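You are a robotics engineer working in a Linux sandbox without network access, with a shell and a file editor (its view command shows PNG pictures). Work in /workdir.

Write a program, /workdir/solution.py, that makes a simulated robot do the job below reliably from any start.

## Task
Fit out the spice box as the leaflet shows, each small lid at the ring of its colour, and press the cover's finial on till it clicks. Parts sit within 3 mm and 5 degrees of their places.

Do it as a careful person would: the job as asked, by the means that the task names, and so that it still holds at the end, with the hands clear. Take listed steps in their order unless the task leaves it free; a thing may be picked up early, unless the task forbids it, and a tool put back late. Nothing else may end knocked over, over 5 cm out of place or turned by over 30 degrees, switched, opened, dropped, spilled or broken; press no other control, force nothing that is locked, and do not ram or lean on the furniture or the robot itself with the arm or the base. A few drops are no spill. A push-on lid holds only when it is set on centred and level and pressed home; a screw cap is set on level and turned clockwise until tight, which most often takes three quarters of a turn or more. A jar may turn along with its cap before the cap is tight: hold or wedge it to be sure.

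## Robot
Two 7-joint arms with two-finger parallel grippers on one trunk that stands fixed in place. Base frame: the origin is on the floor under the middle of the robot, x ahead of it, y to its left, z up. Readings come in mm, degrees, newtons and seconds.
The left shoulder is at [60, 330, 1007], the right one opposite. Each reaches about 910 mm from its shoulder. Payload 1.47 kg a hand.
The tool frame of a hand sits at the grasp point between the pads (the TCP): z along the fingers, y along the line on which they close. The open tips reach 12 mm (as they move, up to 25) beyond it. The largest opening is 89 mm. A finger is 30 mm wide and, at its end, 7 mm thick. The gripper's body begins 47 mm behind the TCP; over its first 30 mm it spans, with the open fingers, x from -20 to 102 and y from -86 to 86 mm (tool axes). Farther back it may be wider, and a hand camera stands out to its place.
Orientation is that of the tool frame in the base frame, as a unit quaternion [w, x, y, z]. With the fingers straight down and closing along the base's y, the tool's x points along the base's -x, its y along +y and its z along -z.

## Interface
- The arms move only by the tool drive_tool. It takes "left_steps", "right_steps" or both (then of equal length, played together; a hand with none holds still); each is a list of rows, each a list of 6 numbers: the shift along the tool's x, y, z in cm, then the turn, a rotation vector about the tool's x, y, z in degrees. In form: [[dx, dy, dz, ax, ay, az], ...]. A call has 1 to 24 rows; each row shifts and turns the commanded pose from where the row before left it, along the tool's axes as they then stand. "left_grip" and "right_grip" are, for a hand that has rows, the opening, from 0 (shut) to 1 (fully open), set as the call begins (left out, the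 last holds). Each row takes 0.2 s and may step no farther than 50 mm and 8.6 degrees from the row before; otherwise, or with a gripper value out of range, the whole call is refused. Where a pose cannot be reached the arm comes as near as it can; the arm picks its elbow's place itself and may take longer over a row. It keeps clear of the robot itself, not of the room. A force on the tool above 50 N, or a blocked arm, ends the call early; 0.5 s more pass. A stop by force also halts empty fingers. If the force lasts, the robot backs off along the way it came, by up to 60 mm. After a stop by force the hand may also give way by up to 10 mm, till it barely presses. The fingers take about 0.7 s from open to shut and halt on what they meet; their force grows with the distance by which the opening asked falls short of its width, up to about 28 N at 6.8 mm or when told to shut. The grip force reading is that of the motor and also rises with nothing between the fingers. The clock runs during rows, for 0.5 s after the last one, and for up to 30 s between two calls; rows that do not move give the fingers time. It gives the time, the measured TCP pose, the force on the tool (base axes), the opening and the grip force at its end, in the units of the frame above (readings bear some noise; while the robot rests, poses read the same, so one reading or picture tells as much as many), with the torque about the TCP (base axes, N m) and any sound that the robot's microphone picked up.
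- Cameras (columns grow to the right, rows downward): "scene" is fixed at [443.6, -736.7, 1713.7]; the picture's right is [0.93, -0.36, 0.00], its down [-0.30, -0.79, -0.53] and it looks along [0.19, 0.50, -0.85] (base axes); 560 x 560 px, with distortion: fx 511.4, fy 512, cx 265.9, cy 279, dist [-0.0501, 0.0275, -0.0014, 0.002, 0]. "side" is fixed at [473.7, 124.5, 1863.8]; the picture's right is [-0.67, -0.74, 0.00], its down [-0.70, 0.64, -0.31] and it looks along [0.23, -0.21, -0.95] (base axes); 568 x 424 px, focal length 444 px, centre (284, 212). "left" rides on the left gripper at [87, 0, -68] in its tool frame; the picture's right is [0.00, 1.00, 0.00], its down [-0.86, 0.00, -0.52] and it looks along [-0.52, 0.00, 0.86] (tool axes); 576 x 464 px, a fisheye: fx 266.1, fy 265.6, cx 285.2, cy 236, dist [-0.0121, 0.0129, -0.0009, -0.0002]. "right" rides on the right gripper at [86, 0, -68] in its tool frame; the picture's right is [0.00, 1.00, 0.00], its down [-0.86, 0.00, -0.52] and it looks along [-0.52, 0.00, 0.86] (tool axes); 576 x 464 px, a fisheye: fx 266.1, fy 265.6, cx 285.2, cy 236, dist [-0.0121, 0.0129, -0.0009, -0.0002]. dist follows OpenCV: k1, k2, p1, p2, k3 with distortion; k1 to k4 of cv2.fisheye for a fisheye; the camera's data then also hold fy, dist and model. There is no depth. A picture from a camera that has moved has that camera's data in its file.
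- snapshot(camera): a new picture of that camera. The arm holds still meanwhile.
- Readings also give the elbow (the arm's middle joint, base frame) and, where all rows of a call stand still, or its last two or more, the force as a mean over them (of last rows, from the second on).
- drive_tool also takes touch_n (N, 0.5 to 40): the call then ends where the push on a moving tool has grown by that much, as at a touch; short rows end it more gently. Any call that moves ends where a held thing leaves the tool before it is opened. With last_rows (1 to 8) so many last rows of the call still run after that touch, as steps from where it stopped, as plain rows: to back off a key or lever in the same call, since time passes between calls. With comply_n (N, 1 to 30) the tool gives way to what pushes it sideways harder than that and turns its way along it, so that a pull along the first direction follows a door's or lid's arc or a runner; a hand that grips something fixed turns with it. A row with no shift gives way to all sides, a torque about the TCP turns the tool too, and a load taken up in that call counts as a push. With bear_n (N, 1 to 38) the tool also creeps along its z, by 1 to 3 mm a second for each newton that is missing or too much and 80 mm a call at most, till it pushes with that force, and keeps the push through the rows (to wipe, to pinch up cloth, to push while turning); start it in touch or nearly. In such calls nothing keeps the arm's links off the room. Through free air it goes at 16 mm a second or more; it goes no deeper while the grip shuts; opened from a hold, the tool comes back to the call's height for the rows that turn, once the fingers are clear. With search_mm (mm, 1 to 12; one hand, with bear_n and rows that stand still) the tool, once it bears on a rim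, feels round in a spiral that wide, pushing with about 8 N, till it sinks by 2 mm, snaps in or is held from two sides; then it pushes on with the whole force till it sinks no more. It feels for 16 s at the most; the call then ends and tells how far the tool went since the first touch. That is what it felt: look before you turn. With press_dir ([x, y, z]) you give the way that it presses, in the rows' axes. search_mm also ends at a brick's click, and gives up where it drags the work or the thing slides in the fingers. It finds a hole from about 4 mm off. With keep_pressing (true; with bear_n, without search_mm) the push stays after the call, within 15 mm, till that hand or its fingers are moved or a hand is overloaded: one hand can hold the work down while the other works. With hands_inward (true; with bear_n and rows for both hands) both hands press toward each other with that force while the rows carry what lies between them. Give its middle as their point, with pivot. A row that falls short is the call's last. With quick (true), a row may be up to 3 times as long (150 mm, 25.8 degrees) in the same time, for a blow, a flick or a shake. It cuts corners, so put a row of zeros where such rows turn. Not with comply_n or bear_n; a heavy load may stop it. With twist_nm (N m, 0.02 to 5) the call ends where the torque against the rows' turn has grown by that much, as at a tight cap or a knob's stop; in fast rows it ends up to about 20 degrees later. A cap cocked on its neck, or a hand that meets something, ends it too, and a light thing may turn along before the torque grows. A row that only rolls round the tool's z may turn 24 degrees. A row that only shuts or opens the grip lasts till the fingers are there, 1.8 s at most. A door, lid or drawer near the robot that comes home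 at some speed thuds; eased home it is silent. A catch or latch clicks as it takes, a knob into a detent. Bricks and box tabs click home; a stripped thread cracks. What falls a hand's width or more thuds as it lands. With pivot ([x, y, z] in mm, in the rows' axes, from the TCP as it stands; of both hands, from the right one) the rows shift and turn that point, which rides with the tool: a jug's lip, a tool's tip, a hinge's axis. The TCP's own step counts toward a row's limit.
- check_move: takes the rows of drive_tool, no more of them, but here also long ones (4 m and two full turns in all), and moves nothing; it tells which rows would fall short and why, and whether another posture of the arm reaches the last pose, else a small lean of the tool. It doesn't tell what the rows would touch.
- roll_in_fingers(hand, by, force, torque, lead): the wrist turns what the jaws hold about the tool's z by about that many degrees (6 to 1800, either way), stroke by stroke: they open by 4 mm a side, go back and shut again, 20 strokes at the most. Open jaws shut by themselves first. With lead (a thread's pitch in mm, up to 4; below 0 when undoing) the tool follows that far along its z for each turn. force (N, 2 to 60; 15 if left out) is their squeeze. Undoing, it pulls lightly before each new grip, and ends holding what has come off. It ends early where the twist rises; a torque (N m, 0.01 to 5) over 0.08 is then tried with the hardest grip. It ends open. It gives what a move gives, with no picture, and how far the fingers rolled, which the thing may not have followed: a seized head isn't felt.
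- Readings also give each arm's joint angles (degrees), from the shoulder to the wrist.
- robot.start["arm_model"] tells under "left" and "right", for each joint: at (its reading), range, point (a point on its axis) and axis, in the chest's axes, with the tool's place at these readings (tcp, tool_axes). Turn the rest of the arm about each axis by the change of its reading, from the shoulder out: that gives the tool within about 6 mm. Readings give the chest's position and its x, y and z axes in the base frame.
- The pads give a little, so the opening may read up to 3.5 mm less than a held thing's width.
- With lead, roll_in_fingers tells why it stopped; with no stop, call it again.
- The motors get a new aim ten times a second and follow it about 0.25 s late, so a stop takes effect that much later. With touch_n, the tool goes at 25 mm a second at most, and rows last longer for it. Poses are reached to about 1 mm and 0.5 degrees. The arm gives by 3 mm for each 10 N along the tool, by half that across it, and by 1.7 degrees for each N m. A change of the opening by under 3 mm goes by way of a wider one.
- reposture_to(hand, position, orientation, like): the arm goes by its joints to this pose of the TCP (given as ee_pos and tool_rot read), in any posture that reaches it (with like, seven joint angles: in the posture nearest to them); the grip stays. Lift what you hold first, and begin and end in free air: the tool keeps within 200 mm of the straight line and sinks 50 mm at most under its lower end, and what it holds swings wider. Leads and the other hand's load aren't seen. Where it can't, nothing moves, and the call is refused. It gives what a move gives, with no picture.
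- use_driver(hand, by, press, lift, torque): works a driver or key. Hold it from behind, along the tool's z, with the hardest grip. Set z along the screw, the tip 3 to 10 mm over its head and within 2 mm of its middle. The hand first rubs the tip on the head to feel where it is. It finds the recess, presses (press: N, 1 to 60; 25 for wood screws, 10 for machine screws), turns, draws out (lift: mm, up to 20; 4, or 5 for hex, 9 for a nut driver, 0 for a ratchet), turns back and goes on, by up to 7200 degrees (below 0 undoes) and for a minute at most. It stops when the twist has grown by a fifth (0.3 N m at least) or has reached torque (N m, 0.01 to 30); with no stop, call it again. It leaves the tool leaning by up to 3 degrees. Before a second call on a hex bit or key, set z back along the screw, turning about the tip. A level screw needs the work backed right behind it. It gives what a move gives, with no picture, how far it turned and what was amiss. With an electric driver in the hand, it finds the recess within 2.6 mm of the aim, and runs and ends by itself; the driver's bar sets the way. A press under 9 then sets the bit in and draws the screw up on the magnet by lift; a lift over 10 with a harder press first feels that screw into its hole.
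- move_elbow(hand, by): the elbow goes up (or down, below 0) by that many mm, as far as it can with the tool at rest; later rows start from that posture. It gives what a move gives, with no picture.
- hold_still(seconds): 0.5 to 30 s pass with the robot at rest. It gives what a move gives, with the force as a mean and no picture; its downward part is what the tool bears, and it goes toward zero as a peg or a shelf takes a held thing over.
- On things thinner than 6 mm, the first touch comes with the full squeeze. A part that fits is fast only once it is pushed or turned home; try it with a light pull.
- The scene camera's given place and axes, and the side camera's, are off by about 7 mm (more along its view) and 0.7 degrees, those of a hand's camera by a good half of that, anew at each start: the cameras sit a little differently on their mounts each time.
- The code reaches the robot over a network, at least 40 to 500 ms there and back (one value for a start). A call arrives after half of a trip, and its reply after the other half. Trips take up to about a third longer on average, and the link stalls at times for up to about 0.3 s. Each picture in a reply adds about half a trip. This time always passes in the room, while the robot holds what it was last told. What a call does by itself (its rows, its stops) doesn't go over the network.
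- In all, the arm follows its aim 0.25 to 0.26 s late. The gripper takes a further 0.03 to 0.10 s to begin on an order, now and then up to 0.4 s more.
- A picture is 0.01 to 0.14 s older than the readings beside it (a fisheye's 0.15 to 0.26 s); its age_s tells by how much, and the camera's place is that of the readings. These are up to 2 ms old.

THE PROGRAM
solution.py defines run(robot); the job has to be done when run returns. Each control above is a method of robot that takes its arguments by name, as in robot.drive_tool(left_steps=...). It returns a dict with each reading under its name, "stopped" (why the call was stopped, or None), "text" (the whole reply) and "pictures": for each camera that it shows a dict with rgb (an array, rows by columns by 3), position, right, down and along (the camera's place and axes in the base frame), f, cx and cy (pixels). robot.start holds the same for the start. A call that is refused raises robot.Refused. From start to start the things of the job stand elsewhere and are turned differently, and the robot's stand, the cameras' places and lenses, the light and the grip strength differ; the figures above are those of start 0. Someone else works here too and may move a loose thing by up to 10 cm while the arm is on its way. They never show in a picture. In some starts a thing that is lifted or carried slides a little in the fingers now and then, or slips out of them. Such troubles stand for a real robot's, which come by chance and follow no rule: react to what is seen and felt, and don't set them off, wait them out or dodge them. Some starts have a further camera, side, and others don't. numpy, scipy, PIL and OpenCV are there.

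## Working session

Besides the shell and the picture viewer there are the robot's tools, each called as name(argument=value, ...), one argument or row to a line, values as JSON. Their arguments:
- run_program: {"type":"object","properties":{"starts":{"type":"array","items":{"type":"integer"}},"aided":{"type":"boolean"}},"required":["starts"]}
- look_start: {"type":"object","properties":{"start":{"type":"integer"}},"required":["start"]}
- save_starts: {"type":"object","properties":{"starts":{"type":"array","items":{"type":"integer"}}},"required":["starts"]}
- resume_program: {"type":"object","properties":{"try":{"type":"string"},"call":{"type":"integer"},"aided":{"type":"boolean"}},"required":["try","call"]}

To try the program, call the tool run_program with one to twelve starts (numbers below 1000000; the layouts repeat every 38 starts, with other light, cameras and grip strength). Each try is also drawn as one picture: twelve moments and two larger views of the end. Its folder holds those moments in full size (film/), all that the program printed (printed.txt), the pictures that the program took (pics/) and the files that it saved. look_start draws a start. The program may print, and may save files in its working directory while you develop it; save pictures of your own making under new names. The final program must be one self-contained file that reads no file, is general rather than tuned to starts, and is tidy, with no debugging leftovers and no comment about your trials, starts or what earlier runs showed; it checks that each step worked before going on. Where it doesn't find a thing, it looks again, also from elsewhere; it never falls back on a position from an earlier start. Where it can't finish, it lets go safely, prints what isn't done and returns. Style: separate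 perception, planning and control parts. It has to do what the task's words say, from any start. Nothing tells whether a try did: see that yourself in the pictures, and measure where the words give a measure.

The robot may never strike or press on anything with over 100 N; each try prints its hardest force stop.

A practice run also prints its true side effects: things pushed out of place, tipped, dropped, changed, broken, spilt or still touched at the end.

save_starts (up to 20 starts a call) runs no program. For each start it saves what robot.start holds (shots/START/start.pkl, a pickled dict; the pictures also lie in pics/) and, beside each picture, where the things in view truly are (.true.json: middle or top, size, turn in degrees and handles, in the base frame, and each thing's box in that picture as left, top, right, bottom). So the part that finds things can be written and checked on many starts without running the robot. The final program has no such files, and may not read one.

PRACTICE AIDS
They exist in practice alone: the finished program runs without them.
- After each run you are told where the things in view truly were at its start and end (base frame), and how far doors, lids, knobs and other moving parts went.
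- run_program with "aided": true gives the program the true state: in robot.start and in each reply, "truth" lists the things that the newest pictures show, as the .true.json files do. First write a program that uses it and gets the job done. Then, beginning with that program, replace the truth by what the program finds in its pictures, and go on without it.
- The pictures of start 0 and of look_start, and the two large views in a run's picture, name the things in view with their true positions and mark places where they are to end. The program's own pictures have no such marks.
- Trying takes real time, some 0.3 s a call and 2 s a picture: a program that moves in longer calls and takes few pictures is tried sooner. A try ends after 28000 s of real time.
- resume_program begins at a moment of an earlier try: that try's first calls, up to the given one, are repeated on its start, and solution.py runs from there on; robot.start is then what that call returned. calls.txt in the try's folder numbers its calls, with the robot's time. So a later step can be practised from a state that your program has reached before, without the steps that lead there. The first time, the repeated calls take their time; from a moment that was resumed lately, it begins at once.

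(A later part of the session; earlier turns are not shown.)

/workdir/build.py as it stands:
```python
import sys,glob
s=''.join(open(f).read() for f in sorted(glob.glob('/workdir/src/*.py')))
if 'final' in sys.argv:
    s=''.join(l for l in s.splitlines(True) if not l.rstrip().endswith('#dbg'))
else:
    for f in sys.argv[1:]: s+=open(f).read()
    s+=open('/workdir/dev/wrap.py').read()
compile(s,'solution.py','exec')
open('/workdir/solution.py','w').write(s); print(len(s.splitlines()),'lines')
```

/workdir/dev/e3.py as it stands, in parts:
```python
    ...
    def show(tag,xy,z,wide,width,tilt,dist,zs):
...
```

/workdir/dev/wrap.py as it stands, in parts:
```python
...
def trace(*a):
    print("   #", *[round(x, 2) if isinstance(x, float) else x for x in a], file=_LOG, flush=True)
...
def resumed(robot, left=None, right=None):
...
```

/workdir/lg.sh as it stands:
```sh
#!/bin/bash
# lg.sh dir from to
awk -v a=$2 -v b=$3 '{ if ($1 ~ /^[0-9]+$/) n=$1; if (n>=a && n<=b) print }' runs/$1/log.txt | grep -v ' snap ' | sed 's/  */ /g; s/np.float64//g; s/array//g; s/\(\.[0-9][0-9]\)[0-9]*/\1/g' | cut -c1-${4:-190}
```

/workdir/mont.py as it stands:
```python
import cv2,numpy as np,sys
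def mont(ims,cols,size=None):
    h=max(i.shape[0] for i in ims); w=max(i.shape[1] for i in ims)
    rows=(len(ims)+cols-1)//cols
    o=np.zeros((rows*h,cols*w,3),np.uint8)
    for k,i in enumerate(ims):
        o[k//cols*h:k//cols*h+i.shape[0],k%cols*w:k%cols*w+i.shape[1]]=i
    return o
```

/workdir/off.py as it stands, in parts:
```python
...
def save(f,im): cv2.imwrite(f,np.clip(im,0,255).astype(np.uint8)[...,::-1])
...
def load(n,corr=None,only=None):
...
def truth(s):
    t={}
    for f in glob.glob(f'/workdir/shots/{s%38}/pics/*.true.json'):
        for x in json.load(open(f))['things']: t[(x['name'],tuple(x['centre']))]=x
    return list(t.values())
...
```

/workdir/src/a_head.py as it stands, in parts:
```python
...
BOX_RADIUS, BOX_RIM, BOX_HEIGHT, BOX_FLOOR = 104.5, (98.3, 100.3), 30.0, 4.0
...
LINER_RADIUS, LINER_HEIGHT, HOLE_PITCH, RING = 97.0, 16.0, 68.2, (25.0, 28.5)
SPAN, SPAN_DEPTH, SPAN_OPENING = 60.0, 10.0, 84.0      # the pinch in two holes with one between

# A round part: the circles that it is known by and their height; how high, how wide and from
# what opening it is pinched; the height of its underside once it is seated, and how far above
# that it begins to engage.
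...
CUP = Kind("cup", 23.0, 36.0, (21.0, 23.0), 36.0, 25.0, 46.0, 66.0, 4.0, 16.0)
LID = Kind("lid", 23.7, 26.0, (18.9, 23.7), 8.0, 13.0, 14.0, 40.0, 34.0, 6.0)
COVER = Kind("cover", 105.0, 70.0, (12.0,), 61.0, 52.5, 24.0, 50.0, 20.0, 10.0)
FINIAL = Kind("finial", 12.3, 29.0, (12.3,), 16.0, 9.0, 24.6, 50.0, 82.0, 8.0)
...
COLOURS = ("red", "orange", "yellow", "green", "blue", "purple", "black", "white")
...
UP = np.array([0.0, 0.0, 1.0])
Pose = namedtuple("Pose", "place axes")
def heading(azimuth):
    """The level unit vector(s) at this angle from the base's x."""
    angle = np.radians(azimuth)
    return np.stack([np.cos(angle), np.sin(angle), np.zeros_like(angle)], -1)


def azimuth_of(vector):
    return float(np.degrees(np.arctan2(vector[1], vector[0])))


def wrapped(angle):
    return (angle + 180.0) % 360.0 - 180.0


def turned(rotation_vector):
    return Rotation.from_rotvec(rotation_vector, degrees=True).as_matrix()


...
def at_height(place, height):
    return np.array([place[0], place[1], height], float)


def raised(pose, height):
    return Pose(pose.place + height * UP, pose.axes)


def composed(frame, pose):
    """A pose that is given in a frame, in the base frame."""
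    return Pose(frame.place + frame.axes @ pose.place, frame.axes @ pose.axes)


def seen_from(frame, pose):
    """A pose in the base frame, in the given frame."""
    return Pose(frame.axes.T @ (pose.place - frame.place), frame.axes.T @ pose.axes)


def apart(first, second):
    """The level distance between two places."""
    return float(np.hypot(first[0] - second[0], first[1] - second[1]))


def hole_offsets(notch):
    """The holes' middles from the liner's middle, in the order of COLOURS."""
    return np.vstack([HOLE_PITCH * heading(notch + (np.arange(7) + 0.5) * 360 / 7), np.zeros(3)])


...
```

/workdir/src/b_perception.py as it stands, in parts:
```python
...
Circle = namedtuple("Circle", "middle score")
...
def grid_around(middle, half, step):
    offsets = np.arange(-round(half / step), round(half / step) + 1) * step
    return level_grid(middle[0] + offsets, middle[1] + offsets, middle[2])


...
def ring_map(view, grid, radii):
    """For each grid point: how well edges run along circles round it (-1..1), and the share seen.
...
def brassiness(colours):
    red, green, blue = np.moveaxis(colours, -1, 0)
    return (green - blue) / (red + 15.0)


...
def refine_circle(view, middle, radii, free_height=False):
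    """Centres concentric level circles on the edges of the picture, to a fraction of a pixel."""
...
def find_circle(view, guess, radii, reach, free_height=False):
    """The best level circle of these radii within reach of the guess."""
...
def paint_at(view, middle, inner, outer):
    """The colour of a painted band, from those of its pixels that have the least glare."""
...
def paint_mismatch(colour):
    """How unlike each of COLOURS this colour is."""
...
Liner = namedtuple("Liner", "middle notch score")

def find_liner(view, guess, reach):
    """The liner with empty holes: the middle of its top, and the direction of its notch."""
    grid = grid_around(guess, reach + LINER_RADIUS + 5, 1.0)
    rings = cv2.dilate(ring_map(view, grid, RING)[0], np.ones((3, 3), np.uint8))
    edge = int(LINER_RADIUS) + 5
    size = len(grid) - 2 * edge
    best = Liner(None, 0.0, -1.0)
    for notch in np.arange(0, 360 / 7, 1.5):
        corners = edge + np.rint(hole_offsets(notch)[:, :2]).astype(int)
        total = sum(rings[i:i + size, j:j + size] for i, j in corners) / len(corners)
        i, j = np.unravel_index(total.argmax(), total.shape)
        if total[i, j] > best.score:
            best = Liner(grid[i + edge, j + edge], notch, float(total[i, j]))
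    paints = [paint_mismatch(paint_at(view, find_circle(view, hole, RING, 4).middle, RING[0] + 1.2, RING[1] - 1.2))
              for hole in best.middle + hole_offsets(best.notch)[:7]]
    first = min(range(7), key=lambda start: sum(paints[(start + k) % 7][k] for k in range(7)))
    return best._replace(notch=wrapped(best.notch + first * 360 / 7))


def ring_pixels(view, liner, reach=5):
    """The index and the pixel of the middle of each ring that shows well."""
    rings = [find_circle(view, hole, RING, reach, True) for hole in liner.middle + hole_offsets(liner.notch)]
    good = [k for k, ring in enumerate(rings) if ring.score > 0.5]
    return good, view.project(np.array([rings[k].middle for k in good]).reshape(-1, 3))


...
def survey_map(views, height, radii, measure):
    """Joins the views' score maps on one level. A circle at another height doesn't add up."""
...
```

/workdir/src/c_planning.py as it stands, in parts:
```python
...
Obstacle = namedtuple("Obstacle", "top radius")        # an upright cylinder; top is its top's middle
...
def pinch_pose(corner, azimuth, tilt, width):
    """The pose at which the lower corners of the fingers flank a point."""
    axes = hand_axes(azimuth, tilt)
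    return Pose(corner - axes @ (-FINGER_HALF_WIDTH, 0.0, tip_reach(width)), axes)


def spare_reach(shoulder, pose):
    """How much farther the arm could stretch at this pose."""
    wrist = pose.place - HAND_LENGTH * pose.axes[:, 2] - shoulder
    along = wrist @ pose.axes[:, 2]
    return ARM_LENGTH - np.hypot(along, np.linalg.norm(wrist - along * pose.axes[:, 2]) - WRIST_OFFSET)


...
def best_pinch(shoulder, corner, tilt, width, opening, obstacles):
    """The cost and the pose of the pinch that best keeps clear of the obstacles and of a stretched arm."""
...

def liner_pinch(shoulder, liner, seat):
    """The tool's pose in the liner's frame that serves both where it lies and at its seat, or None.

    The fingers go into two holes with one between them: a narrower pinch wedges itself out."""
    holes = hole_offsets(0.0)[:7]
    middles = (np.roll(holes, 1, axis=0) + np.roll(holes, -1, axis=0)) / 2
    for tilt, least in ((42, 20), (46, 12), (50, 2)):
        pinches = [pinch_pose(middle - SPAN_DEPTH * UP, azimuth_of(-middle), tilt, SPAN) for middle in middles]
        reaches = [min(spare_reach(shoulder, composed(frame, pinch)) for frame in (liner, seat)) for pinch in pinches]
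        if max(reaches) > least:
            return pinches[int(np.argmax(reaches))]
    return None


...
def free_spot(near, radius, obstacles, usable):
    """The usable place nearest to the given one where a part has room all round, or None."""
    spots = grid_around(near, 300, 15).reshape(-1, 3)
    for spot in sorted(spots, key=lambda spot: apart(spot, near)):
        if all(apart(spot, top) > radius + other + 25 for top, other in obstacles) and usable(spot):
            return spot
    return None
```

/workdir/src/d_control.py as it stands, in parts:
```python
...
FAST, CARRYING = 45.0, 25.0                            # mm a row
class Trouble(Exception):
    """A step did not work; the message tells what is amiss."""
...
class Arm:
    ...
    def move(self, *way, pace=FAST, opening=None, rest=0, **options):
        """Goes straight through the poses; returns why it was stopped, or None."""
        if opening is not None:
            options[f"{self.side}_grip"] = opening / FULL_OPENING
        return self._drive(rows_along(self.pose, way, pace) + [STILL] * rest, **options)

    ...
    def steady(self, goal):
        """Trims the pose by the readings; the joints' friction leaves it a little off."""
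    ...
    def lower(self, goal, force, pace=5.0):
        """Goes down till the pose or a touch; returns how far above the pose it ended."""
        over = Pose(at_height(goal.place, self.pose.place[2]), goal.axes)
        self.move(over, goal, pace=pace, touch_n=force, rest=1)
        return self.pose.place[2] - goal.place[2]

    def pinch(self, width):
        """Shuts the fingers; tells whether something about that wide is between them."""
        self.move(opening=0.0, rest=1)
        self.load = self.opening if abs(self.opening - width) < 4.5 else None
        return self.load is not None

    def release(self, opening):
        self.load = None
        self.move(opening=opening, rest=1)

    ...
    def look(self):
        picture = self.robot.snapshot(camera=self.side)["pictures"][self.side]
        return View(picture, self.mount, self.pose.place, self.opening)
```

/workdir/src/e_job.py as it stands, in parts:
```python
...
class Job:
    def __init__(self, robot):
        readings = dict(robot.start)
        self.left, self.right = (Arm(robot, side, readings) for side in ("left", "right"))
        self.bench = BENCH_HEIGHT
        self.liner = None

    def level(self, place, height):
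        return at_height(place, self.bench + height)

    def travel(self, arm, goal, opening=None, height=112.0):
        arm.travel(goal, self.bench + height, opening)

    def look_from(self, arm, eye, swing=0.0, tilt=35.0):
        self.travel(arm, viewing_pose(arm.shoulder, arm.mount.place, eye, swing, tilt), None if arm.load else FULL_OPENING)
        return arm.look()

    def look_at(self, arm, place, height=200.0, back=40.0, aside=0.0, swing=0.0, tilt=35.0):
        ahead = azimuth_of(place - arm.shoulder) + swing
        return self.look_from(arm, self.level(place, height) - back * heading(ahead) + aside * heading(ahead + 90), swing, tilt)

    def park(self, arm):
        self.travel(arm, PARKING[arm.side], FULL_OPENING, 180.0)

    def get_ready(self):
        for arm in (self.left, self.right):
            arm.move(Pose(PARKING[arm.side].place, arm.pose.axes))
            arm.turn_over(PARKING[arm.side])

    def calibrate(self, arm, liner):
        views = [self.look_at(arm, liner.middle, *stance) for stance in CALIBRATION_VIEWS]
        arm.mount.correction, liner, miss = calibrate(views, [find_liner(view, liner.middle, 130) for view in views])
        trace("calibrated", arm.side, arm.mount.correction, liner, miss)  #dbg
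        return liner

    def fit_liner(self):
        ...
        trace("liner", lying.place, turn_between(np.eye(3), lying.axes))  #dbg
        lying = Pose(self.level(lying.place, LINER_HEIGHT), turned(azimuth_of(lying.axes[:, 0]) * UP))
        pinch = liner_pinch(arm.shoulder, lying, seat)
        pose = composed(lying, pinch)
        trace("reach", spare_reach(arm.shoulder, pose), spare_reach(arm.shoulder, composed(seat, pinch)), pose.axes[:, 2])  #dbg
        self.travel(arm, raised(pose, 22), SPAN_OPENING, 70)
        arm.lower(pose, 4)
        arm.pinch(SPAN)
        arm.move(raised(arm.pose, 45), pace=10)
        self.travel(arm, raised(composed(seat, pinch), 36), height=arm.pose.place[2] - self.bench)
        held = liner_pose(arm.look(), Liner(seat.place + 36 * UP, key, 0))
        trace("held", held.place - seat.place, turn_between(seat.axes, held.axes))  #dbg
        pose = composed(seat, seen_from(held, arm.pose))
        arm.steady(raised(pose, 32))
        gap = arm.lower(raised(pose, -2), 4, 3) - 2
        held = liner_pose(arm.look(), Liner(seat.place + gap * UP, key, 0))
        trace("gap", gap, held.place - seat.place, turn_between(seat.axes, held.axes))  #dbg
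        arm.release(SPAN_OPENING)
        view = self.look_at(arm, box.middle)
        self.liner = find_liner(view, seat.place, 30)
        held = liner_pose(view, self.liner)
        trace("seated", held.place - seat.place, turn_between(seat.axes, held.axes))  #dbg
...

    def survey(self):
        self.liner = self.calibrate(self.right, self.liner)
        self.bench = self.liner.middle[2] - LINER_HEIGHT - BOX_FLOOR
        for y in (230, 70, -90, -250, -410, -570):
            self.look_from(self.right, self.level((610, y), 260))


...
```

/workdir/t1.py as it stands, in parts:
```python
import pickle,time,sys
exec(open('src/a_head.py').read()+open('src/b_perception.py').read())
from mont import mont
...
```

```bash
cd /workdir; grep ===== runs/011*/log.txt | sed 's/  */ /g'; grep -c "left the tool" runs/011*/log.txt
```

```text
 # ===== 2 7 42 0 rose 0.3 59.7 -7.4 [ 4.6 4. -2.5] 59.4 -7.7 [ 3.9 4.2 -3.4] 59.4
 # ===== 2 10 42 0 rose 0.1 60.7 -0.0 [ 0.1 0.4 -1. ] 59.9 -0.3 [ 0.1 0.7 -1. ] 59.9
 # ===== 2 12.5 42 0 rose 1.0 61.3 0.5 [0.1 0.1 0.5] 60.9 0.4 [0.2 0.1 0.6] 60.9
 # ===== 2 7 50 0 rose 0.7 59.7 -7.1 [ 2.3 3.5 -2.2] 59.1 -7.0 [ 2.9 3.6 -2.4] 59.1
 # ===== 2 10 50 0 rose 0.0 60.2 -0.1 [ 0.2 0.8 -0.3] 60.2 -0.3 [ 0.3 1. -0.3] 60.2
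 # ===== 2 12.5 50 0 rose 0.7 61.5 0.9 [ 0. -0.4 0.6] 61.5 0.7 [ 0.1 -0.2 0.6] 61.5
 # ===== 2 10 35 0 rose -0.2 60.5 0.3 [-0. -0.1 -0.1] 60.5 0.2 [-0.1 0.1 -0.1] 60.5
 # ===== 2 10 46 3 rose 1.2 60.3 -6.1 [ 5. 3.6 -0.9] 59.5 -6.0 [ 4.8 3.3 -1. ] 59.5
 # ===== 2 10 46 -3 rose 0.3 60.4 0.6 [-0.1 -0.2 -0.3] 60.4 0.6 [ 0. -0.2 -0.5] 60.4
 # ===== 3 10 46 0 rose -0.8 59.1 0.6 [ 0. -0.2 0.3] 59.1 0.5 [-0. -0.1 0.2] 59.1
 # ===== 2 14.5 46 0 rose 2.1 61.6 0.8 [-0. -0.2 1.1] 61.6 0.8 [-0.1 -0.1 1. ] 61.6
 # ===== 2 10 56 0 rose 0.8 60.4 1.1 [-0. -0.1 -0.7] 60.4 1.1 [ 0. -0. -0.7] 60.4
0
```

```bash
cd /workdir; sed -i "s|def rundir(n): .*|def rundir(n): return glob.glob(f'/workdir/runs/{int(n):03d}_*')[0] if isinstance(n,int) else '/workdir/runs/'+n|" off.py; cat > t4.py <<'EOF'
from off import *
ims=[]
for run,s in (('010_start0',0),('010_start32',32)):
    V=load(run); vs=[V[k] for k in sorted(V)[-6:]]
    ims+=[v.image.astype(np.uint8) for v in vs[::1]] if s==32 else []
    T=truth(s); t0=time.time()
    for name,h,radii,m in (('cup',36,CUP.mark,ring_map),('lid',8,LID.mark,ring_map),('finial',16,FINIAL.mark,brass_map),('boss',61,COVER.mark,brass_map),('cover',10,(104.5,),ring_map)):
        c=survey_map(vs,740+h,radii,m); print(name,round(time.time()-t0,1))
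        out=[]
        for x in c[:13 if name in('cup','lid') else 4]:
            n=min(T,key=lambda t:apart(t['centre'],x.middle)); d=apart(n['centre'],x.middle)
            out.append(f"{x.middle[:2].astype(int)} {x.score:.2f} {n['name'].replace('spice ','').replace(' cup lid','') if d<30 else '-'}{d:.0f}")
        print('; '.join(out))
save('v/a.png',mont(ims,3))
EOF
python3 t4.py
```

```text
cup 1.4
[570  88] 0.89 cup1; [583 242] 0.88 cup1; [661 245] 0.84 cup3; [571 163] 0.84 cup1; [587  18] 0.80 cup1; [700  71] 0.79 cup1; [683 170] 0.77 cup2; [662  -5] 0.74 -77; [719 -95] 0.55 -75; [ 756 -152] 0.50 box14; [774 -83] 0.49 -67; [ 574 -382] 0.47 purple11; [ 574 -381] 0.47 purple10
lid 2.6
[ 620 -198] 0.89 -101; [ 577 -459] 0.89 red1; [ 579 -567] 0.89 blue1; [ 656 -480] 0.84 green1; [ 658 -570] 0.83 orange2; [ 654 -384] 0.81 white1; [ 567 -374] 0.58 purple1; [ 567 -372] 0.58 purple1; [ 569 -374] 0.58 purple1; [732 -97] 0.55 -65; [ 567 -284] 0.55 yellow1; [ 775 -152] 0.54 box5; [ 703 -152] 0.53 -67
finial 3.8
[ 657 -481] 0.33 green2; [570 -97] 0.26 -115; [ 571 -288] 0.25 yellow4; [ 712 -122] 0.14 -64
boss 4.9
[ 577 -282] 0.30 yellow9; [ 578 -282] 0.30 yellow10; [ 578 -281] 0.30 yellow11; [ 578 -280] 0.30 yellow11
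cover 6.5
[ 779 -156] 0.58 box11; [ 814 -429] 0.42 -165; [629  81] 0.19 -60; [628 202] 0.16 -57
cup 1.3
[635 305] 0.88 cup1; [582  74] 0.87 cup1; [705 289] 0.84 cup1; [594 178] 0.82 cup1; [574 -34] 0.80 cup1; [654  75] 0.80 cup1; [665 144] 0.78 cup2; [653 -89] 0.78 -97; [757 -95] 0.56 -76; [810 -81] 0.54 -64; [ 587 -210] 0.50 yellow11; [ 800 -148] 0.48 box14; [ 768 -205] 0.48 -76
lid 2.6
[ 591 -606] 0.91 blue1; [ 659 -255] 0.90 -96; [ 573 -461] 0.89 red0; [ 581 -200] 0.89 yellow1; [ 654 -454] 0.86 green1; [ 656 -527] 0.82 orange1; [ 661 -363] 0.80 white1; [ 558 -293] 0.56 purple1; [ 558 -291] 0.56 purple1; [ 559 -293] 0.56 purple1; [774 -96] 0.51 -63; [ 819 -145] 0.49 box5; [ 752 -155] 0.48 -63
finial 3.6
[ 585 -204] 0.33 yellow6; [ 655 -455] 0.33 green2; [ 648 -153] 0.24 -83; [ 759 -124] 0.14 -59
boss 4.7
[ 588 -211] 0.26 yellow13; [ 837 -416] 0.19 -183; [ 584 -175] 0.18 yellow26; [ 645 -444] 0.17 green13
cover 6.2
[ 828 -151] 0.57 box15; [ 839 -414] 0.41 -184; [ 898 -136] 0.19 -84; [628 -85] 0.17 -75
```

View /workdir/v/a.png

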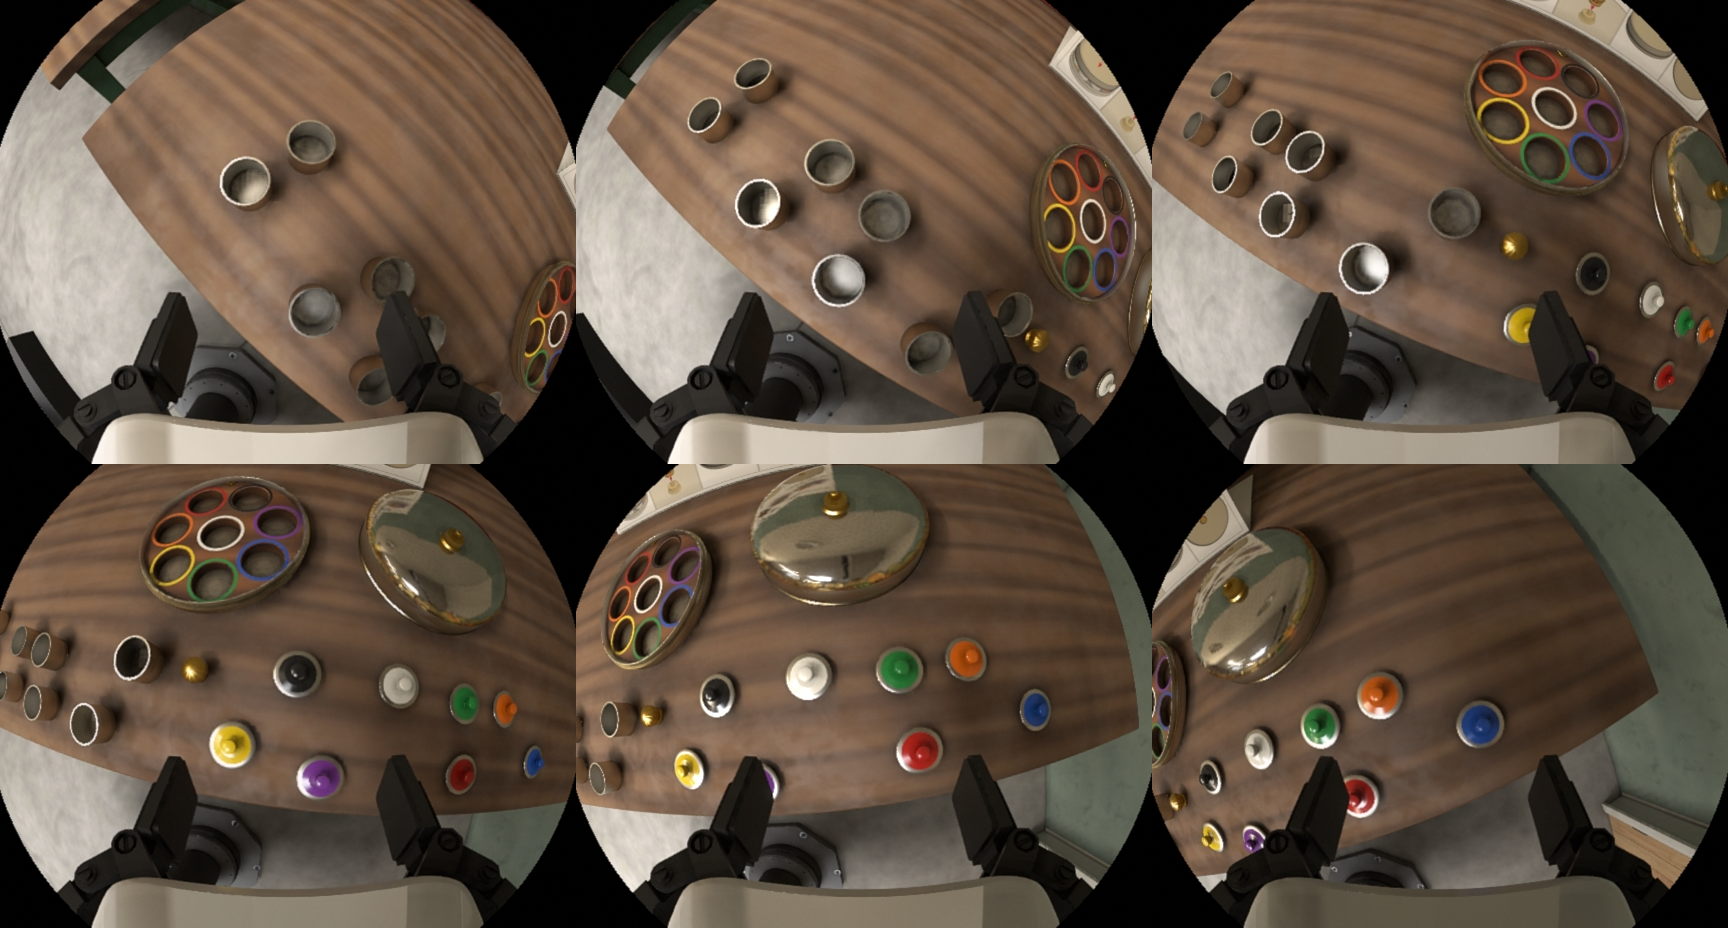

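```bash
cd /workdir; python3 - <<'EOF'
s=open('src/a_head.py').read()
s=s.replace("60.0, 10.0, 84.0 ","60.0, 13.0, 84.0 ")
s=s.replace('''
# A round part''','''LINER_TOP = BOX_FLOOR + LINER_HEIGHT

# A round part''')
open('src/a_head.py','w').write(s)

s=open('src/b_perception.py').read()
s=s.replace("return (green - blue) / (red + 15.0)","return (np.minimum(green, 2 * red - green) - blue) / (red + 15.0)")
a=s.index('def find_liner'); b=s.index('def ring_pixels')
s=s[:a]+'''def hole_mark(kind):
    """The circles that show at a hole with this kind of part on top, and their height over the liner."""
    return (RING, 0.0) if kind is None else (kind.mark, kind.seat + kind.mark_height - LINER_TOP)


def match_holes(view, guess, reach, notches, fitted):
    """The place and turn of the liner at which the most of its holes' circles show."""
    edge, maps = int(LINER_RADIUS) + 5, {}
    for kind in set(fitted):
        radii, height = hole_mark(kind)
        grid = grid_around(guess + height * UP, reach + edge, 1.0)
        maps[kind] = cv2.dilate(ring_map(view, grid, radii)[0], np.ones((3, 3), np.uint8))
    size, best = len(grid) - 2 * edge, Liner(guess, 0.0, -1.0)
    for notch in notches:
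        corners = edge + np.rint(hole_offsets(notch)[:, :2]).astype(int)
        total = np.mean([maps[kind][i:i + size, j:j + size] for kind, (i, j) in zip(fitted, corners)], axis=0)
        i, j = np.unravel_index(total.argmax(), total.shape)
        if total[i, j] > best.score:
            best = Liner(at_height(grid[i + edge, j + edge], guess[2]), notch, float(total[i, j]))
    return best


def find_liner(view, guess, reach):
    """The liner with empty holes: the middle of its top, and the direction of its notch."""
    best = match_holes(view, guess, reach, np.arange(0, 360 / 7, 1.5), [None] * 8)
    paints = [paint_mismatch(paint_at(view, find_circle(view, hole, RING, 4).middle, RING[0] + 1.2, RING[1] - 1.2))
              for hole in best.middle + hole_offsets(best.notch)[:7]]
    first = min(range(7), key=lambda start: sum(paints[(start + k) % 7][k] for k in range(7)))
    return best._replace(notch=wrapped(best.notch + first * 360 / 7))


def circle_at_hole(view, liner, hole, kind, reach=3.0):
    radii, height = hole_mark(kind)
    return find_circle(view, liner.middle + hole_offsets(liner.notch)[hole] + height * UP, radii, reach)


def follow_liner(view, liner, fitted, reach):
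    """The liner in the box, from what stands in its holes; None if too little of that shows."""
    turns = np.arange(-24, 25, 1.5) if reach > 20 else np.arange(-4.5, 5, 1.5)
    rough = match_holes(view, liner.middle, reach, liner.notch + turns, fitted)
    circles = [circle_at_hole(view, rough, hole, kind) for hole, kind in enumerate(fitted)]
    good = [hole for hole, circle in enumerate(circles) if circle.score > 0.5]
    if len(good) < (4 if reach > 20 else 3):
        return None
    seen = np.array([circles[hole].middle[:2] for hole in good])
    fit = least_squares(lambda x: (x[:2] + hole_offsets(x[2])[good, :2] - seen).ravel(),
                        np.r_[rough.middle[:2], rough.notch], loss="soft_l1", f_scale=0.5).x
    return Liner(at_height(fit, liner.middle[2]), fit[2], rough.score)


'''+s[b:]
s+='''

@dataclass(eq=False)
class Part:
    """A loose part: the middle of its underside and, for a lid, how unlike each colour it is."""
    kind: Kind
    place: np.ndarray
    mismatch: np.ndarray = None


def lid_mismatch(views, place):
    """How unlike each of COLOURS the lid at this place is, by the views that see it best."""
    disc = place + (LID.mark_height + 1) * UP
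    paints = [paint_at(view, disc, 9.0, 16.5) for view in sorted(views, key=lambda view: apart(view.place, disc))]
    return np.mean([paint_mismatch(paint) for paint in paints if paint is not None][:3] or [paint_mismatch(None)], axis=0)


def find_parts(views, bench, box):
    """The loose parts that stand upright on the bench, the surest first."""
    parts = []

    def add(kind, circle):
        place = at_height(circle.middle, bench)
        if (apart(place, box) > BOX_RADIUS + kind.radius - 15
                and all(apart(place, part.place) > part.kind.radius + kind.radius - 12 for part in parts)):
            parts.append(Part(kind, place, lid_mismatch(views, place) if kind is LID else None))
            trace("part", kind.name, place[:2], circle.score, "" if kind is not LID else (COLOURS[parts[-1].mismatch.argmin()], np.sort(parts[-1].mismatch)[:2]))  #dbg
            return True
        return False

    small = [(kind, circle) for kind in (CUP, LID)
             for circle in survey_map(views, bench + kind.mark_height, kind.mark, ring_map) if circle.score > 0.52]
    for kind, circle in sorted(small, key=lambda found: -found[1].score):
        add(kind, circle)
    any(add(COVER, circle) for circle in survey_map(views, bench + 10, (104.5,), ring_map) if circle.score > 0.25)
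    any(add(FINIAL, circle) for circle in survey_map(views, bench + FINIAL.mark_height, FINIAL.mark, brass_map) if circle.score > 0.12)
    return parts
'''
open('src/b_perception.py','w').write(s)

s=open('src/c_planning.py').read()
s=s.replace("pinch_pose(middle - SPAN_DEPTH * UP, azimuth_of(-middle), tilt, SPAN) for middle in middles]","pinch_pose(middle - SPAN_DEPTH * UP, azimuth_of(-middle), tilt, SPAN) for middle in 1.04 * middles]")
s=s.replace('''def liner_pinch(''','''def best_tilt(shoulder, kind, corners):
    """The lean of the hand, the same at all these pinch points, that leaves the arm some reach; or None."""
    for tilt, least in ((38, 25), (42, 20), (46, 15), (50, 6)):
        poses = (pinch_pose(corner, azimuth_of(corner - shoulder), tilt, kind.width) for corner in corners)
        if all(spare_reach(shoulder, pose) > least for pose in poses):
            return tilt
    return None


def liner_pinch(''')
open('src/c_planning.py','w').write(s)

s=open('src/e_job.py').read()
a=s.index('    def survey')
s=s[:a]+'''    def obstacles(self, without=None):
        loose = [Obstacle(part.place + part.kind.height * UP, part.kind.radius) for part in self.parts if part is not without]
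        holes = [Obstacle(self.level(self.hole(hole), kind.seat + kind.height), kind.radius)
                 for hole, kind in enumerate(self.fitted) if kind and hole != without]
        return loose + holes + [Obstacle(self.level(self.liner.middle, BOX_HEIGHT), BOX_RADIUS)]

    def hole(self, hole):
        return self.liner.middle + hole_offsets(self.liner.notch)[hole]

    def loose(self, kind):
        return [part for part in self.parts if part.kind is kind]

    def survey(self):
        arm = self.right
        views = [self.look_from(arm, self.level((560, y), 265), -0.5 * azimuth_of(self.level((560, y), 0) - arm.shoulder))
                 for y in (250, 100, -50, -200, -380, -560)]
        self.parts = find_parts(views, self.bench, self.liner.middle)

    def pick(self, arm, part, tilt):
        """Looks at the part from close by and pinches it; returns its underside's middle in the tool frame."""
        kind = part.kind
        _, pose = best_pinch(arm.shoulder, part.place + kind.pinch * UP, tilt, kind.width, kind.opening, self.obstacles(part))
        ahead = heading(azimuth_of(pose.axes[:, 2]))
        over = 48 - kind.pinch + (25 if kind is COVER else 5)
        self.travel(arm, Pose(pose.place + over * UP - 40 * ahead, pose.axes), kind.opening)
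        found = find_circle(arm.look(), part.place + kind.mark_height * UP, kind.mark, 15)
        trace("pick", kind.name, found, found.middle - part.place, tilt, azimuth_of(ahead))  #dbg
        if found.score < 0.5:
            raise Trouble(f"the {kind.name} is not where it was")
        place = at_height(found.middle, part.place[2])
        pose, part.place = Pose(pose.place + place - part.place, pose.axes), place
        arm.move(raised(pose, kind.height - kind.pinch + 8))
        if arm.lower(pose, 4) > 3 or not arm.pinch(kind.width):
            raise Trouble(f"the fingers missed the {kind.name}")
        self.parts.remove(part)
        hold = seen_from(arm.pose, Pose(place, np.eye(3))).place
        trace("hold", hold, pose.axes.T @ (place - pose.place))  #dbg
        return hold * (1, 0, 1)

    def set_down(self, arm, kind, hold, tilt, spot):
        _, pose = best_pinch(arm.shoulder, spot + kind.pinch * UP, tilt, kind.width, kind.opening, self.obstacles())
        pose = Pose(spot - pose.axes @ hold, pose.axes)
        self.travel(arm, raised(pose, 10), height=pose.place[2] - self.bench + 48)
        arm.lower(raised(pose, -3), 3)
        place = at_height(arm.pose.place + arm.pose.axes @ hold, self.bench)
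        arm.release(kind.opening)
        self.parts.append(Part(kind, place))

    def bring_near(self, part):
        """The left arm sets a part that only it reaches where the right arm reaches it too."""
        def both_reach(spot):
            corners = [spot + part.kind.pinch * UP]
            return spot[0] > 575 and all(best_tilt(arm.shoulder, part.kind, corners) == 38 for arm in (self.left, self.right))
        spot = free_spot(part.place, part.kind.radius, self.obstacles(part), both_reach)
        tilt = best_tilt(self.left.shoulder, part.kind, [place + part.kind.pinch * UP for place in (part.place, spot)])
        self.set_down(self.left, part.kind, self.pick(self.left, part, tilt), tilt, spot)

    def fit(self, part, hole):
        arm, kind = self.right, part.kind
        short = 4.0 if kind is CUP else 0.0
        corner = self.level(self.hole(hole), kind.seat + short + kind.pinch)
        tilt = best_tilt(arm.shoulder, kind, [part.place + kind.pinch * UP, corner])
        hold = self.pick(arm, part, tilt)
        _, pose = best_pinch(arm.shoulder, corner, tilt, kind.width, kind.width + 6, self.obstacles(hole)[:-1])
        ahead = heading(azimuth_of(pose.axes[:, 2]))
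        over = kind.height + 10 - short
        self.travel(arm, Pose(pose.place + over * UP - 55 * ahead, pose.axes), height=pose.place[2] + over - self.bench)
        view = arm.look()
        self.liner = follow_liner(view, self.liner, self.fitted, 8) or follow_liner(view, self.liner, self.fitted, 120)
        target = circle_at_hole(view, self.liner, hole, self.fitted[hole])
        expected = arm.pose.place + arm.pose.axes @ hold + kind.mark_height * UP
        held = find_circle(view, expected, kind.mark, 4)
        trace("fit", hole, azimuth_of(ahead), self.liner, "target", target.score, target.middle - self.hole(hole), "held", held.score, turned(azimuth_of(ahead) * UP).T @ (held.middle - expected), turned(azimuth_of(ahead) * UP).T @ (refine_circle(view, held.middle, kind.mark, True) - expected))  #dbg
        pose = Pose(self.level(target.middle, kind.seat + short) - pose.axes @ hold, pose.axes)
        arm.move(raised(pose, over), raised(pose, kind.lead - short + 4), pace=CARRYING, rest=1)
        for nudge in ((0, 0), (0, 0), (1.2, 0), (-1.2, 0), (0, 1.2), (0, -1.2)):
            goal = Pose(pose.place + at_height(nudge, 0), pose.axes)
            arm.steady(raised(goal, kind.lead - short + 4))
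            gap = arm.lower(raised(goal, 0 if short else -3), 5) - (0 if short else 3)
            trace("gap", gap, arm.pose.place - pose.place)  #dbg
            if gap < 3:
                break
        arm.release(kind.width + 7)
        self.fitted[hole] = kind
        self.travel(arm, Pose(pose.place + (over + 10) * UP - 55 * ahead, pose.axes), height=pose.place[2] + over + 10 - self.bench)
        view = arm.look()
        self.liner = follow_liner(view, self.liner, self.fitted, 8)
        seated = circle_at_hole(view, self.liner, hole, kind)
        trace("seated", seated.score, seated.middle - self.hole(hole), refine_circle(view, seated.middle, kind.mark, True) - seated.middle, self.liner)  #dbg

    def fit_cups(self):
        far = [cup for cup in self.loose(CUP) if not best_tilt(self.right.shoulder, CUP, [cup.place + CUP.pinch * UP])]
        if far:
            self.park(self.right)
            for cup in far:
                self.bring_near(cup)
            self.park(self.left)
        for hole in sorted(range(8), key=lambda hole: -apart(self.hole(hole), self.right.shoulder)):
            self.fit(min(self.loose(CUP), key=lambda cup: apart(cup.place, self.liner.middle)), hole)

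    def fit_lids(self):
        for hole in sorted(range(8), key=lambda hole: -apart(self.hole(hole), self.right.shoulder)):
            self.fit(min(self.loose(LID), key=lambda lid: lid.mismatch[hole]), hole)


def run(robot):
    job = Job(robot)
    job.get_ready()
    job.fit_liner()
    job.liner = job.calibrate(job.right, job.liner)
    job.bench = job.liner.middle[2] - LINER_TOP
    job.survey()
    job.fit_cups()
    job.fit_lids()
'''
s=s.replace('''        self.liner = None
''','''        self.liner = None
        self.fitted = [None] * 8
        self.parts = []
''').replace("arm.move(raised(arm.pose, 45), pace=10)","arm.move(raised(arm.pose, 50), pace=10)").replace("raised(composed(seat, pinch), 36)","raised(composed(seat, pinch), 38)").replace("seat.place + 36 * UP","seat.place + 38 * UP").replace("arm.steady(raised(pose, 32))","arm.steady(raised(pose, 31))")
open('src/e_job.py','w').write(s)
EOF
cat > dev/x3.py <<'EOF'

def run(robot):
    job = resumed(robot, [3.98, 1.82, -5.84, -0.17, -0.16, 0.18], [5.71, 0.72, -0.46, -0.2, -0.15, 0.39])
    job.liner = Liner(np.array([815.28, -145.83, 760.06]), 5.56, 1); job.bench = 740.06
    job.survey(); job.fit_cups(); job.fit_lids()
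    arm = job.right
    job.look_at(arm, job.liner.middle)
    cover = job.loose(COVER)[0]
    job.look_at(arm, cover.place, 230, 50); job.look_at(arm, cover.place, 230, 0); job.look_at(arm, cover.place, 200, 120, 0, 0, 50)
    job.look_at(arm, job.loose(FINIAL)[0].place, 190, 20)
EOF
python3 build.py dev/x3.py; grep -n "calibrated right" -B2 runs/010_start32/log.txt | cut -c1-60
```

```text
953 lines
58-49 108.0 r 10 {'grip': 1.0} [773.0, -52.1, 836.0] n[ 0.2 
59-50 snap right
60:   # calibrated right [ 5.71  0.72 -0.46 -0.2  -0.15  0.3
```

resume_program(
  try="010_start32",
  call=49,
  aided=true,
)

```text
start 32: the program ran to its end; ended at 485 s after 188 calls; force stops 0; side effects: none; picture: runs/012_start32/film.png
truly, at the start (base frame, mm): spice box middle [814.0, -145.0, 755.0], turned -85.0 degrees; wooden liner middle [837.0, 112.0, 748.0], turned -66.0 degrees; spice cup middle [634.0, 306.0, 758.0], turned -74.0 degrees; white cup lid middle [662.0, -363.0, 753.0], turned -93.0 degrees; spice cup middle [595.0, 179.0, 758.0], turned -103.0 degrees; red cup lid middle [573.0, -461.0, 753.0], turned -82.0 degrees; spice cup middle [583.0, 75.0, 758.0], turned -81.0 degrees; orange cup lid middle [657.0, -526.0, 753.0], turned -79.0 degrees; spice cup middle [574.0, -33.0, 758.0], turned -95.0 degrees; yellow cup lid middle [580.0, -201.0, 753.0], turned -97.0 degrees; spice cup middle [704.0, 290.0, 758.0], turned -94.0 degrees; green cup lid middle [655.0, -453.0, 753.0], turned -92.0 degrees; spice cup middle [664.0, 146.0, 758.0], turned -92.0 degrees; blue cup lid middle [591.0, -605.0, 753.0], turned -78.0 degrees; spice cup middle [653.0, 76.0, 758.0], turned -99.0 degrees; purple cup lid middle [559.0, -292.0,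 753.0], turned -89.0 degrees
truly, at the end (base frame, mm): spice box middle [815.0, -146.0, 755.0], turned -85.0 degrees; wooden liner middle [815.0, -147.0, 752.0], turned -85.0 degrees; spice cup middle [748.0, -153.0, 762.0], turned -39.0 degrees; white cup lid middle [662.0, -363.0, 753.0], turned -93.0 degrees; spice cup middle [769.0, -98.0, 762.0], turned -119.0 degrees; red cup lid middle [875.0, -112.0, 787.0], turned -52.0 degrees; spice cup middle [837.0, -212.0, 762.0], turned -101.0 degrees; orange cup lid middle [826.0, -80.0, 787.0], turned -32.0 degrees; spice cup middle [880.0, -171.0, 762.0], turned -102.0 degrees; yellow cup lid middle [580.0, -201.0, 753.0], turned -97.0 degrees; spice cup middle [778.0, -204.0, 762.0], turned -134.0 degrees; green cup lid middle [655.0, -453.0, 753.0], turned -92.0 degrees; spice cup middle [816.0, -147.0, 762.0], turned -126.0 degrees; blue cup lid middle [591.0, -605.0, 753.0], turned -78.0 degrees; spice cup middle [826.0, -80.0, 762.0], turned -135.0 degrees; purple cup lid middle [597.0, -367.0, 753.0], turned -84.0 degrees
Traceback (most recent call last):
  File "solution.py", line 939, in run
    _run(spy)
    ~~~~^^^^^
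  File "solution.py", line 890, in run
    job.survey(); job.fit_cups(); job.fit_lids()
                                  ~~~~~~~~~~~~^^
  File "solution.py", line 874, in fit_lids
    self.fit(min(self.loose(LID), key=lambda lid: lid.mismatch[hole]), hole)
    ~~~~~~~~^^^^^^^^^^^^^^^^^^^^^^^^^^^^^^^^^^^^^^^^^^^^^^^^^^^^^^^^^^^^^^^^
  File "solution.py", line 834, in fit
    hold = self.pick(arm, part, tilt)
  File "solution.py", line 805, in pick
    raise Trouble(f"the fingers missed the {kind.name}")
<run_path>.Trouble: the fingers missed the lid
real 434 cpu 17 clock 484.9 calls 188
```

```bash
cd /workdir; cat > tr.sh <<'EOF'
#!/bin/bash
# tr.sh dir pattern
awk '{ if ($1 ~ /^[0-9]+$/) n=$1; else print n, $0 }' runs/$1/log.txt | grep -E "${2:-.}" | sed 's/  */ /g; s/np.float64//g; s/array//g; s/\(\.[0-9][0-9]\)[0-9]*/\1/g; s/Liner(middle=(//; s/Circle(middle=(//; s/[(),]//g; s/ # / /; s/\[ /[/g; s/ \]/]/g' | cut -c1-${3:-200}
EOF
chmod +x tr.sh; ./tr.sh 012_start32 "part|pick|fit|gap|seated" | grep -v "^.*File"; ./lg.sh 012_start32 183 190 | head
```

```text
14 part lid [592. -607.] 0.88 'blue' [0.03 0.63]
14 part lid [574. -463.] 0.86 'red' [0.04 0.28]
14 part lid [660. -256.] 0.85 'black' [0.11 0.69]
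14 part lid [562. -293.] 0.85 'purple' [0.05 0.64]
14 part cup [637. 304.] 0.84 
14 part lid [581. -202.] 0.82 'yellow' [0.01 0.33]
14 part lid [658. -528.] 0.8 'orange' [0.01 0.3]
14 part lid [663. -364.] 0.79 'white' [0.12 0.47]
14 part lid [656. -455.] 0.78 'green' [0.03 0.81]
14 part cup [598. 178.] 0.77 
14 part cup [708. 290.] 0.77 
14 part cup [586. 74.] 0.73 
14 part cup [668. 145.] 0.73 
14 part cup [576. -34.] 0.71 
14 part cup [655. 75.] 0.71 
14 part cup [654. -89.] 0.71 
14 part cover [840. -414.] 0.38 
14 part finial [651. -155.] 0.23 
17 pick cup [705.4  290.12 776.06] score=0.75 [-2.6 0.12 36.] 38 -3.52
26 pick cup [653.9  -87.53 776.06] score=0.76 [-0.1 1.47 36.] 42 22.09
31 fit 0 15.11 [817.5  -146.53 760.06] notch=5.61 score=0.43 target 0.88 [0.17 0.18 0.] held 0.66 [-0.11 -0.99 0.] [0.1 -1.13 1.35]
33 gap -0.41 [-0.43 -0.19 -0.41]
36 seated 0.82 [0.46 0.04 20.] [-0.26 -0.11 1.44] [817.06 -146.94 760.06] notch=5.19 score=0.62
38 pick cup [575.94 -32.99 776.06] score=0.78 [-0.06 1.01 36.] 42 29.84
43 fit 6 20.98 [816.96 -146.07 760.06] notch=5.16 score=0.58 target 0.76 [0.33 -0.15 0.] held 0.69 [-0.1 -0.79 0.] [0.07 -0.94 1.22]
45 gap -0.61 [-0.06 0.09 -0.61]
48 seated 0.83 [0.1 -0.13 20.] [-0.26 -0.16 1.46] [817.86 -146.63 760.06] notch=4.82 score=0.81
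50 pick cup [654.9  76.42 776.06] score=0.79 [-0.1 1.42 36.] 38 34.24
55 fit 1 -1.89 [817.73 -148.17 760.06] notch=4.87 score=0.75 target 0.93 [0.12 0.33 0.] held 0.54 [-1.01 -0.76 0.] [-0.82 -0.82 0.85]
58 gap 0.2 [-0.1 0.42 0.2]
61 seated 0.83 [0.41 0.22 20.] [-0.08 -0.05 0.69] [817.57 -147.85 760.06] notch=4.83 score=0.81
63 pick cup [585.05 75.8  776.06] score=0.81 [-0.95 1.8 36.] 38 37.53
68 fit 5 18.57 [818.1  -146.91 760.06] notch=4.76 score=0.81 target 0.91 [0.16 -0.11 0.] held 0.64 [-0.17 -1.2 0.] [0.01 -1.21 1.]
74 gap -0.41 [-0.33 0.66 -0.41]
77 seated 0.8 [0.4 -0.82 20.] [-0.17 -0.12 1.37] [818.19 -146.93 760.06] notch=4.84 score=0.90
79 pick cup [666.33 146.15 776.06] score=0.81 [-1.67 1.15 36.] 38 38.0
84 fit 7 3.58 [818.32 -147.44 760.06] notch=4.81 score=0.78 target 0.98 [-0.17 0.08 0.] held 0.64 [-0.43 -0.58 0.] [-0.12 -0.75 1.67]
86 gap 9.88 [0.27 -0.25 9.88]
88 gap 0.28 [-0.13 0.15 0.28]
91 seated 0.74 [-0.03 -0.42 20.] [-2.74 0.22 12.65] [818.17 -147.94 760.06] notch=4.89 score=0.83
93 pick cup [596.46 179.43 776.06] score=0.81 [-1.54 1.43 36.] 38 43.36
98 fit 2 28.04 [818.42 -147.27 760.06] notch=4.94 score=0.74 target 0.93 [-0.07 0.31 0.] held 0.66 [0.34 -0.58 0.] [0.65 -0.79 1.4]
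101 gap 10.09 [0.62 0.21 10.09]
104 gap 0.19 [-0.08 0.51 0.19]
107 seated 0.82 [0.5 0.16 20.] [-0.13 -0.15 1.65] [818.25 -147.23 760.06] notch=4.88 score=0.76
109 pick cup [679.74 229.65 776.06] score=0.83 [1.05 0.85 36.] 38 42.09
114 fit 4 9.93 [818.53 -147.39 760.06] notch=4.78 score=0.84 target 0.93 [-0.04 -0.12 0.] held 0.58 [-0.48 -0.98 0.] [-0.18 -1.25 1.38]
117 gap -0.5 [0.01 -0.2 -0.5]
120 seated 0.8 [-0.1 -0.65 20.] [-0.12 -0.08 1.07] [818.07 -147.58 760.06] notch=5.17 score=0.83
122 pick cup [636.05 306.85 776.06] score=0.87 [-0.95 2.85 36.] 46 47.69
128 fit 3 84.33 [817.52 -145.  760.06] notch=5.18 score=0.74 target 0.87 [-0.88 -0.46 0.] held 0.69 [-0.45 -0.79 0.] [-0.49 -0.85 1.9]
134 gap 10.03 [0.34 0.5 10.03]
137 gap -0.27 [-0.36 0.4 -0.27]
140 seated 0.88 [-0.36 0.1 20.] [-0.04 -0.77 2.83] [817.55 -144.87 760.06] notch=5.10 score=0.81
142 pick lid [574.35 -462.61 748.06] score=0.87 [0.35 0.39 8.] 42 -14.49
147 fit 0 15.1 [818.  -147.54 760.06] notch=5.20 score=0.48 target 0.8 [0.14 0.12 20.] held 0.29 [-0.55 -0.79 0.] [-0.24 -1.32 1.92]
153 gap 0.22 [0.11 0.91 0.22]
156 seated 0.85 [0.14 -0.01 22.] [-0.08 -0.03 0.34] [818.19 -147.15 760.06] notch=4.97 score=0.50
158 pick lid [660.77 -256.07 748.06] score=0.90 [0.77 -0.07 8.] 38 7.04
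163 fit 6 10.93 [817.86 -147.13 760.06] notch=4.96 score=0.64 target 0.81 [0.02 -0.06 20.] held 0.26 [-0.4 -0.87 0.] [-0.16 -1.1 1.26]
167 gap -0.02 [0.4 -0.59 -0.02]
170 seated 0.86 [0.73 -0.12 22.] [-0.06 -0.01 0.42] [817.55 -146.75 760.06] notch=4.98 score=0.68
172 pick lid [658.72 -527.44 748.06] score=0.89 [0.72 0.56 8.] 38 -18.31
177 fit 1 28.11 [818.25 -147.56 760.06] notch=5.25 score=0.62 target 0.84 [-0.21 0.41 20.] held 0.28 [-0. -0.69 0.] [0.08 -0.56 0.61]
180 gap -0.01 [0.99 0.4 -0.01]
183 seated 0.85 [0.22 0.13 22.] [-0.03 -0.02 0.2] [818.46 -147.41 760.06] notch=4.77 score=0.72
185 pick lid [560.9  -292.72 748.06] score=0.85 [-1.1 0.28 8.] 38 4.23
188 job.survey; job.fit_cups; job.fit_lids
188 self.fitminself.looseLID key=lambda lid: lid.mismatch[hole] hole
188 hold = self.pickarm part tilt
 # seated 0.85 [ 0.22 0.13 22. ] [-0.03 -0.02 0.2 ] Liner(middle=([ 818.46, -147.41, 760.06]), notch=(4.77), score=0.72)
184 479.0 r 12 {'grip': 0.45} [518.7, -294.8, 820.1] n[-1. 1.5 -0.8][-0. 0.1 -0.1] F [-0.2, -1.1, -0.3] o 40.2 0.1 [ 86 26 -72 142 126 16 -103] 
 # pick lid Circle(middle=([ 560.9 , -292.72, 748.06]), score=0.85) [-1.1 0.28 8. ] 38 4.23
186 480.8 r 1 [557.0, -293.5, 802.8] n[-1.4 0.9 -1.1][ 0.1 0.3 -0. ] F [-0.2, 0.5, 0.5] o 40.2 0.1 [ 75 34 -63 136 124 20 -97] 
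187 483.4 r 8 {'touch_n': 4} [558.5, -293.1, 782.2] n[-0.4 0.8 -0.8][0.2 0.3 0. ] F [0.6, 0.1, -0.2] o 40.2 0.1 [ 74 39 -62 135 128 24 -99] 
188 484.9 r 1 {'grip': 0.0} [558.5, -293.2, 782.3] n[-0.4 0.7 -0.7][0.2 0.3 0. ] F [-0.6, -0.1, 0.4] o 0.0 21.8 [ 74 39 -62 135 128 24 -99] 
Traceback (most recent call last):
 File "solution.py", line 939, in run
 _run(spy)
 ~~~~^^^^^
```

```bash
cd /workdir; grep -E '^[0-9]+ [0-9.]+ r' runs/012_start32/log.txt | sed 's/  */ /g' | awk '$4>=9' | sed -E 's/^([0-9]+ [0-9.]+) r [0-9]+ (\{.*\})? ?(\[[^]]*\]) n(\[[^]]*\]).* (\[[^]]*\]).*$/\1 \3 \4 \5/' | awk 'NR%2==0' | head -40; python3 -c "
import pickle
d=pickle.load(open('shots/0/start.pkl','rb'));print(d['arm_model']['right']['range'])"; python3 -c "
import cv2,glob
from mont import mont
fs=sorted(glob.glob('runs/012_start32/pics/*right.png'))
ims=[cv2.imread(f) for f in [fs[-13],fs[-12],fs[-11],fs[-4],fs[-3],fs[-2]]]
cv2.imwrite('v/a.png',mont(ims,3))"
```

```text
25 158.5 [611.9, -105.2, 820.6] [-1.6 1.2 1.5] [ 82 45 -59 120 118 24 -86]
37 182.0 [537.6, -53.8, 819.6] [-0.4 0.9 0.9] [ 96 40 -62 128 124 22 -95]
49 206.8 [619.5, 50.8, 819.6] [-0.2 0.8 0.8] [ 83 54 -54 102 96 27 -63]
62 231.8 [552.1, 48.8, 820.4] [-1. 0.7 2.5] [ 94 48 -58 114 104 25 -73]
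78 264.1 [634.8, 118.9, 819.3] [-0.6 0.4 0.9] [ 81 62 -56 89 92 31 -54]
92 293.5 [565.3, 150.6, 818.9] [ 0.2 1.7 -0.6] [ 90 57 -55 97 95 28 -60]
108 325.2 [646.0, 200.5, 819.9] [-0.1 0.6 -1.2] [ 76 71 -56 70 84 34 -41]
121 354.6 [605.1, 268.6, 817.2] [ 1.4 -0.3 -2.8] [ 79 73 -52 66 94 25 -50]
141 394.4 [530.5, -452.6, 820.8] [ 0.6 -0.8 -0.6] [ 69 40 -75 141 130 26 -98]
157 424.4 [616.3, -261.6, 823.4] [-0.2 0.1 -1. ] [ 70 38 -59 125 109 20 -82]
171 451.5 [616.2, -515.0, 823.5] [ 0.9 -1.2 -0.5] [ 45 46 -63 121 108 26 -77]
184 479.0 [518.7, -294.8, 820.1] [-1. 1.5 -0.8] [ 86 26 -72 142 126 16 -103]
[[-175.0, 175.0], [-116.0, 118.0], [-175.0, 175.0], [-3.0, 181.0], [-175.0, 175.0], [-95.0, 178.0], [-175.0, 175.0]]
```

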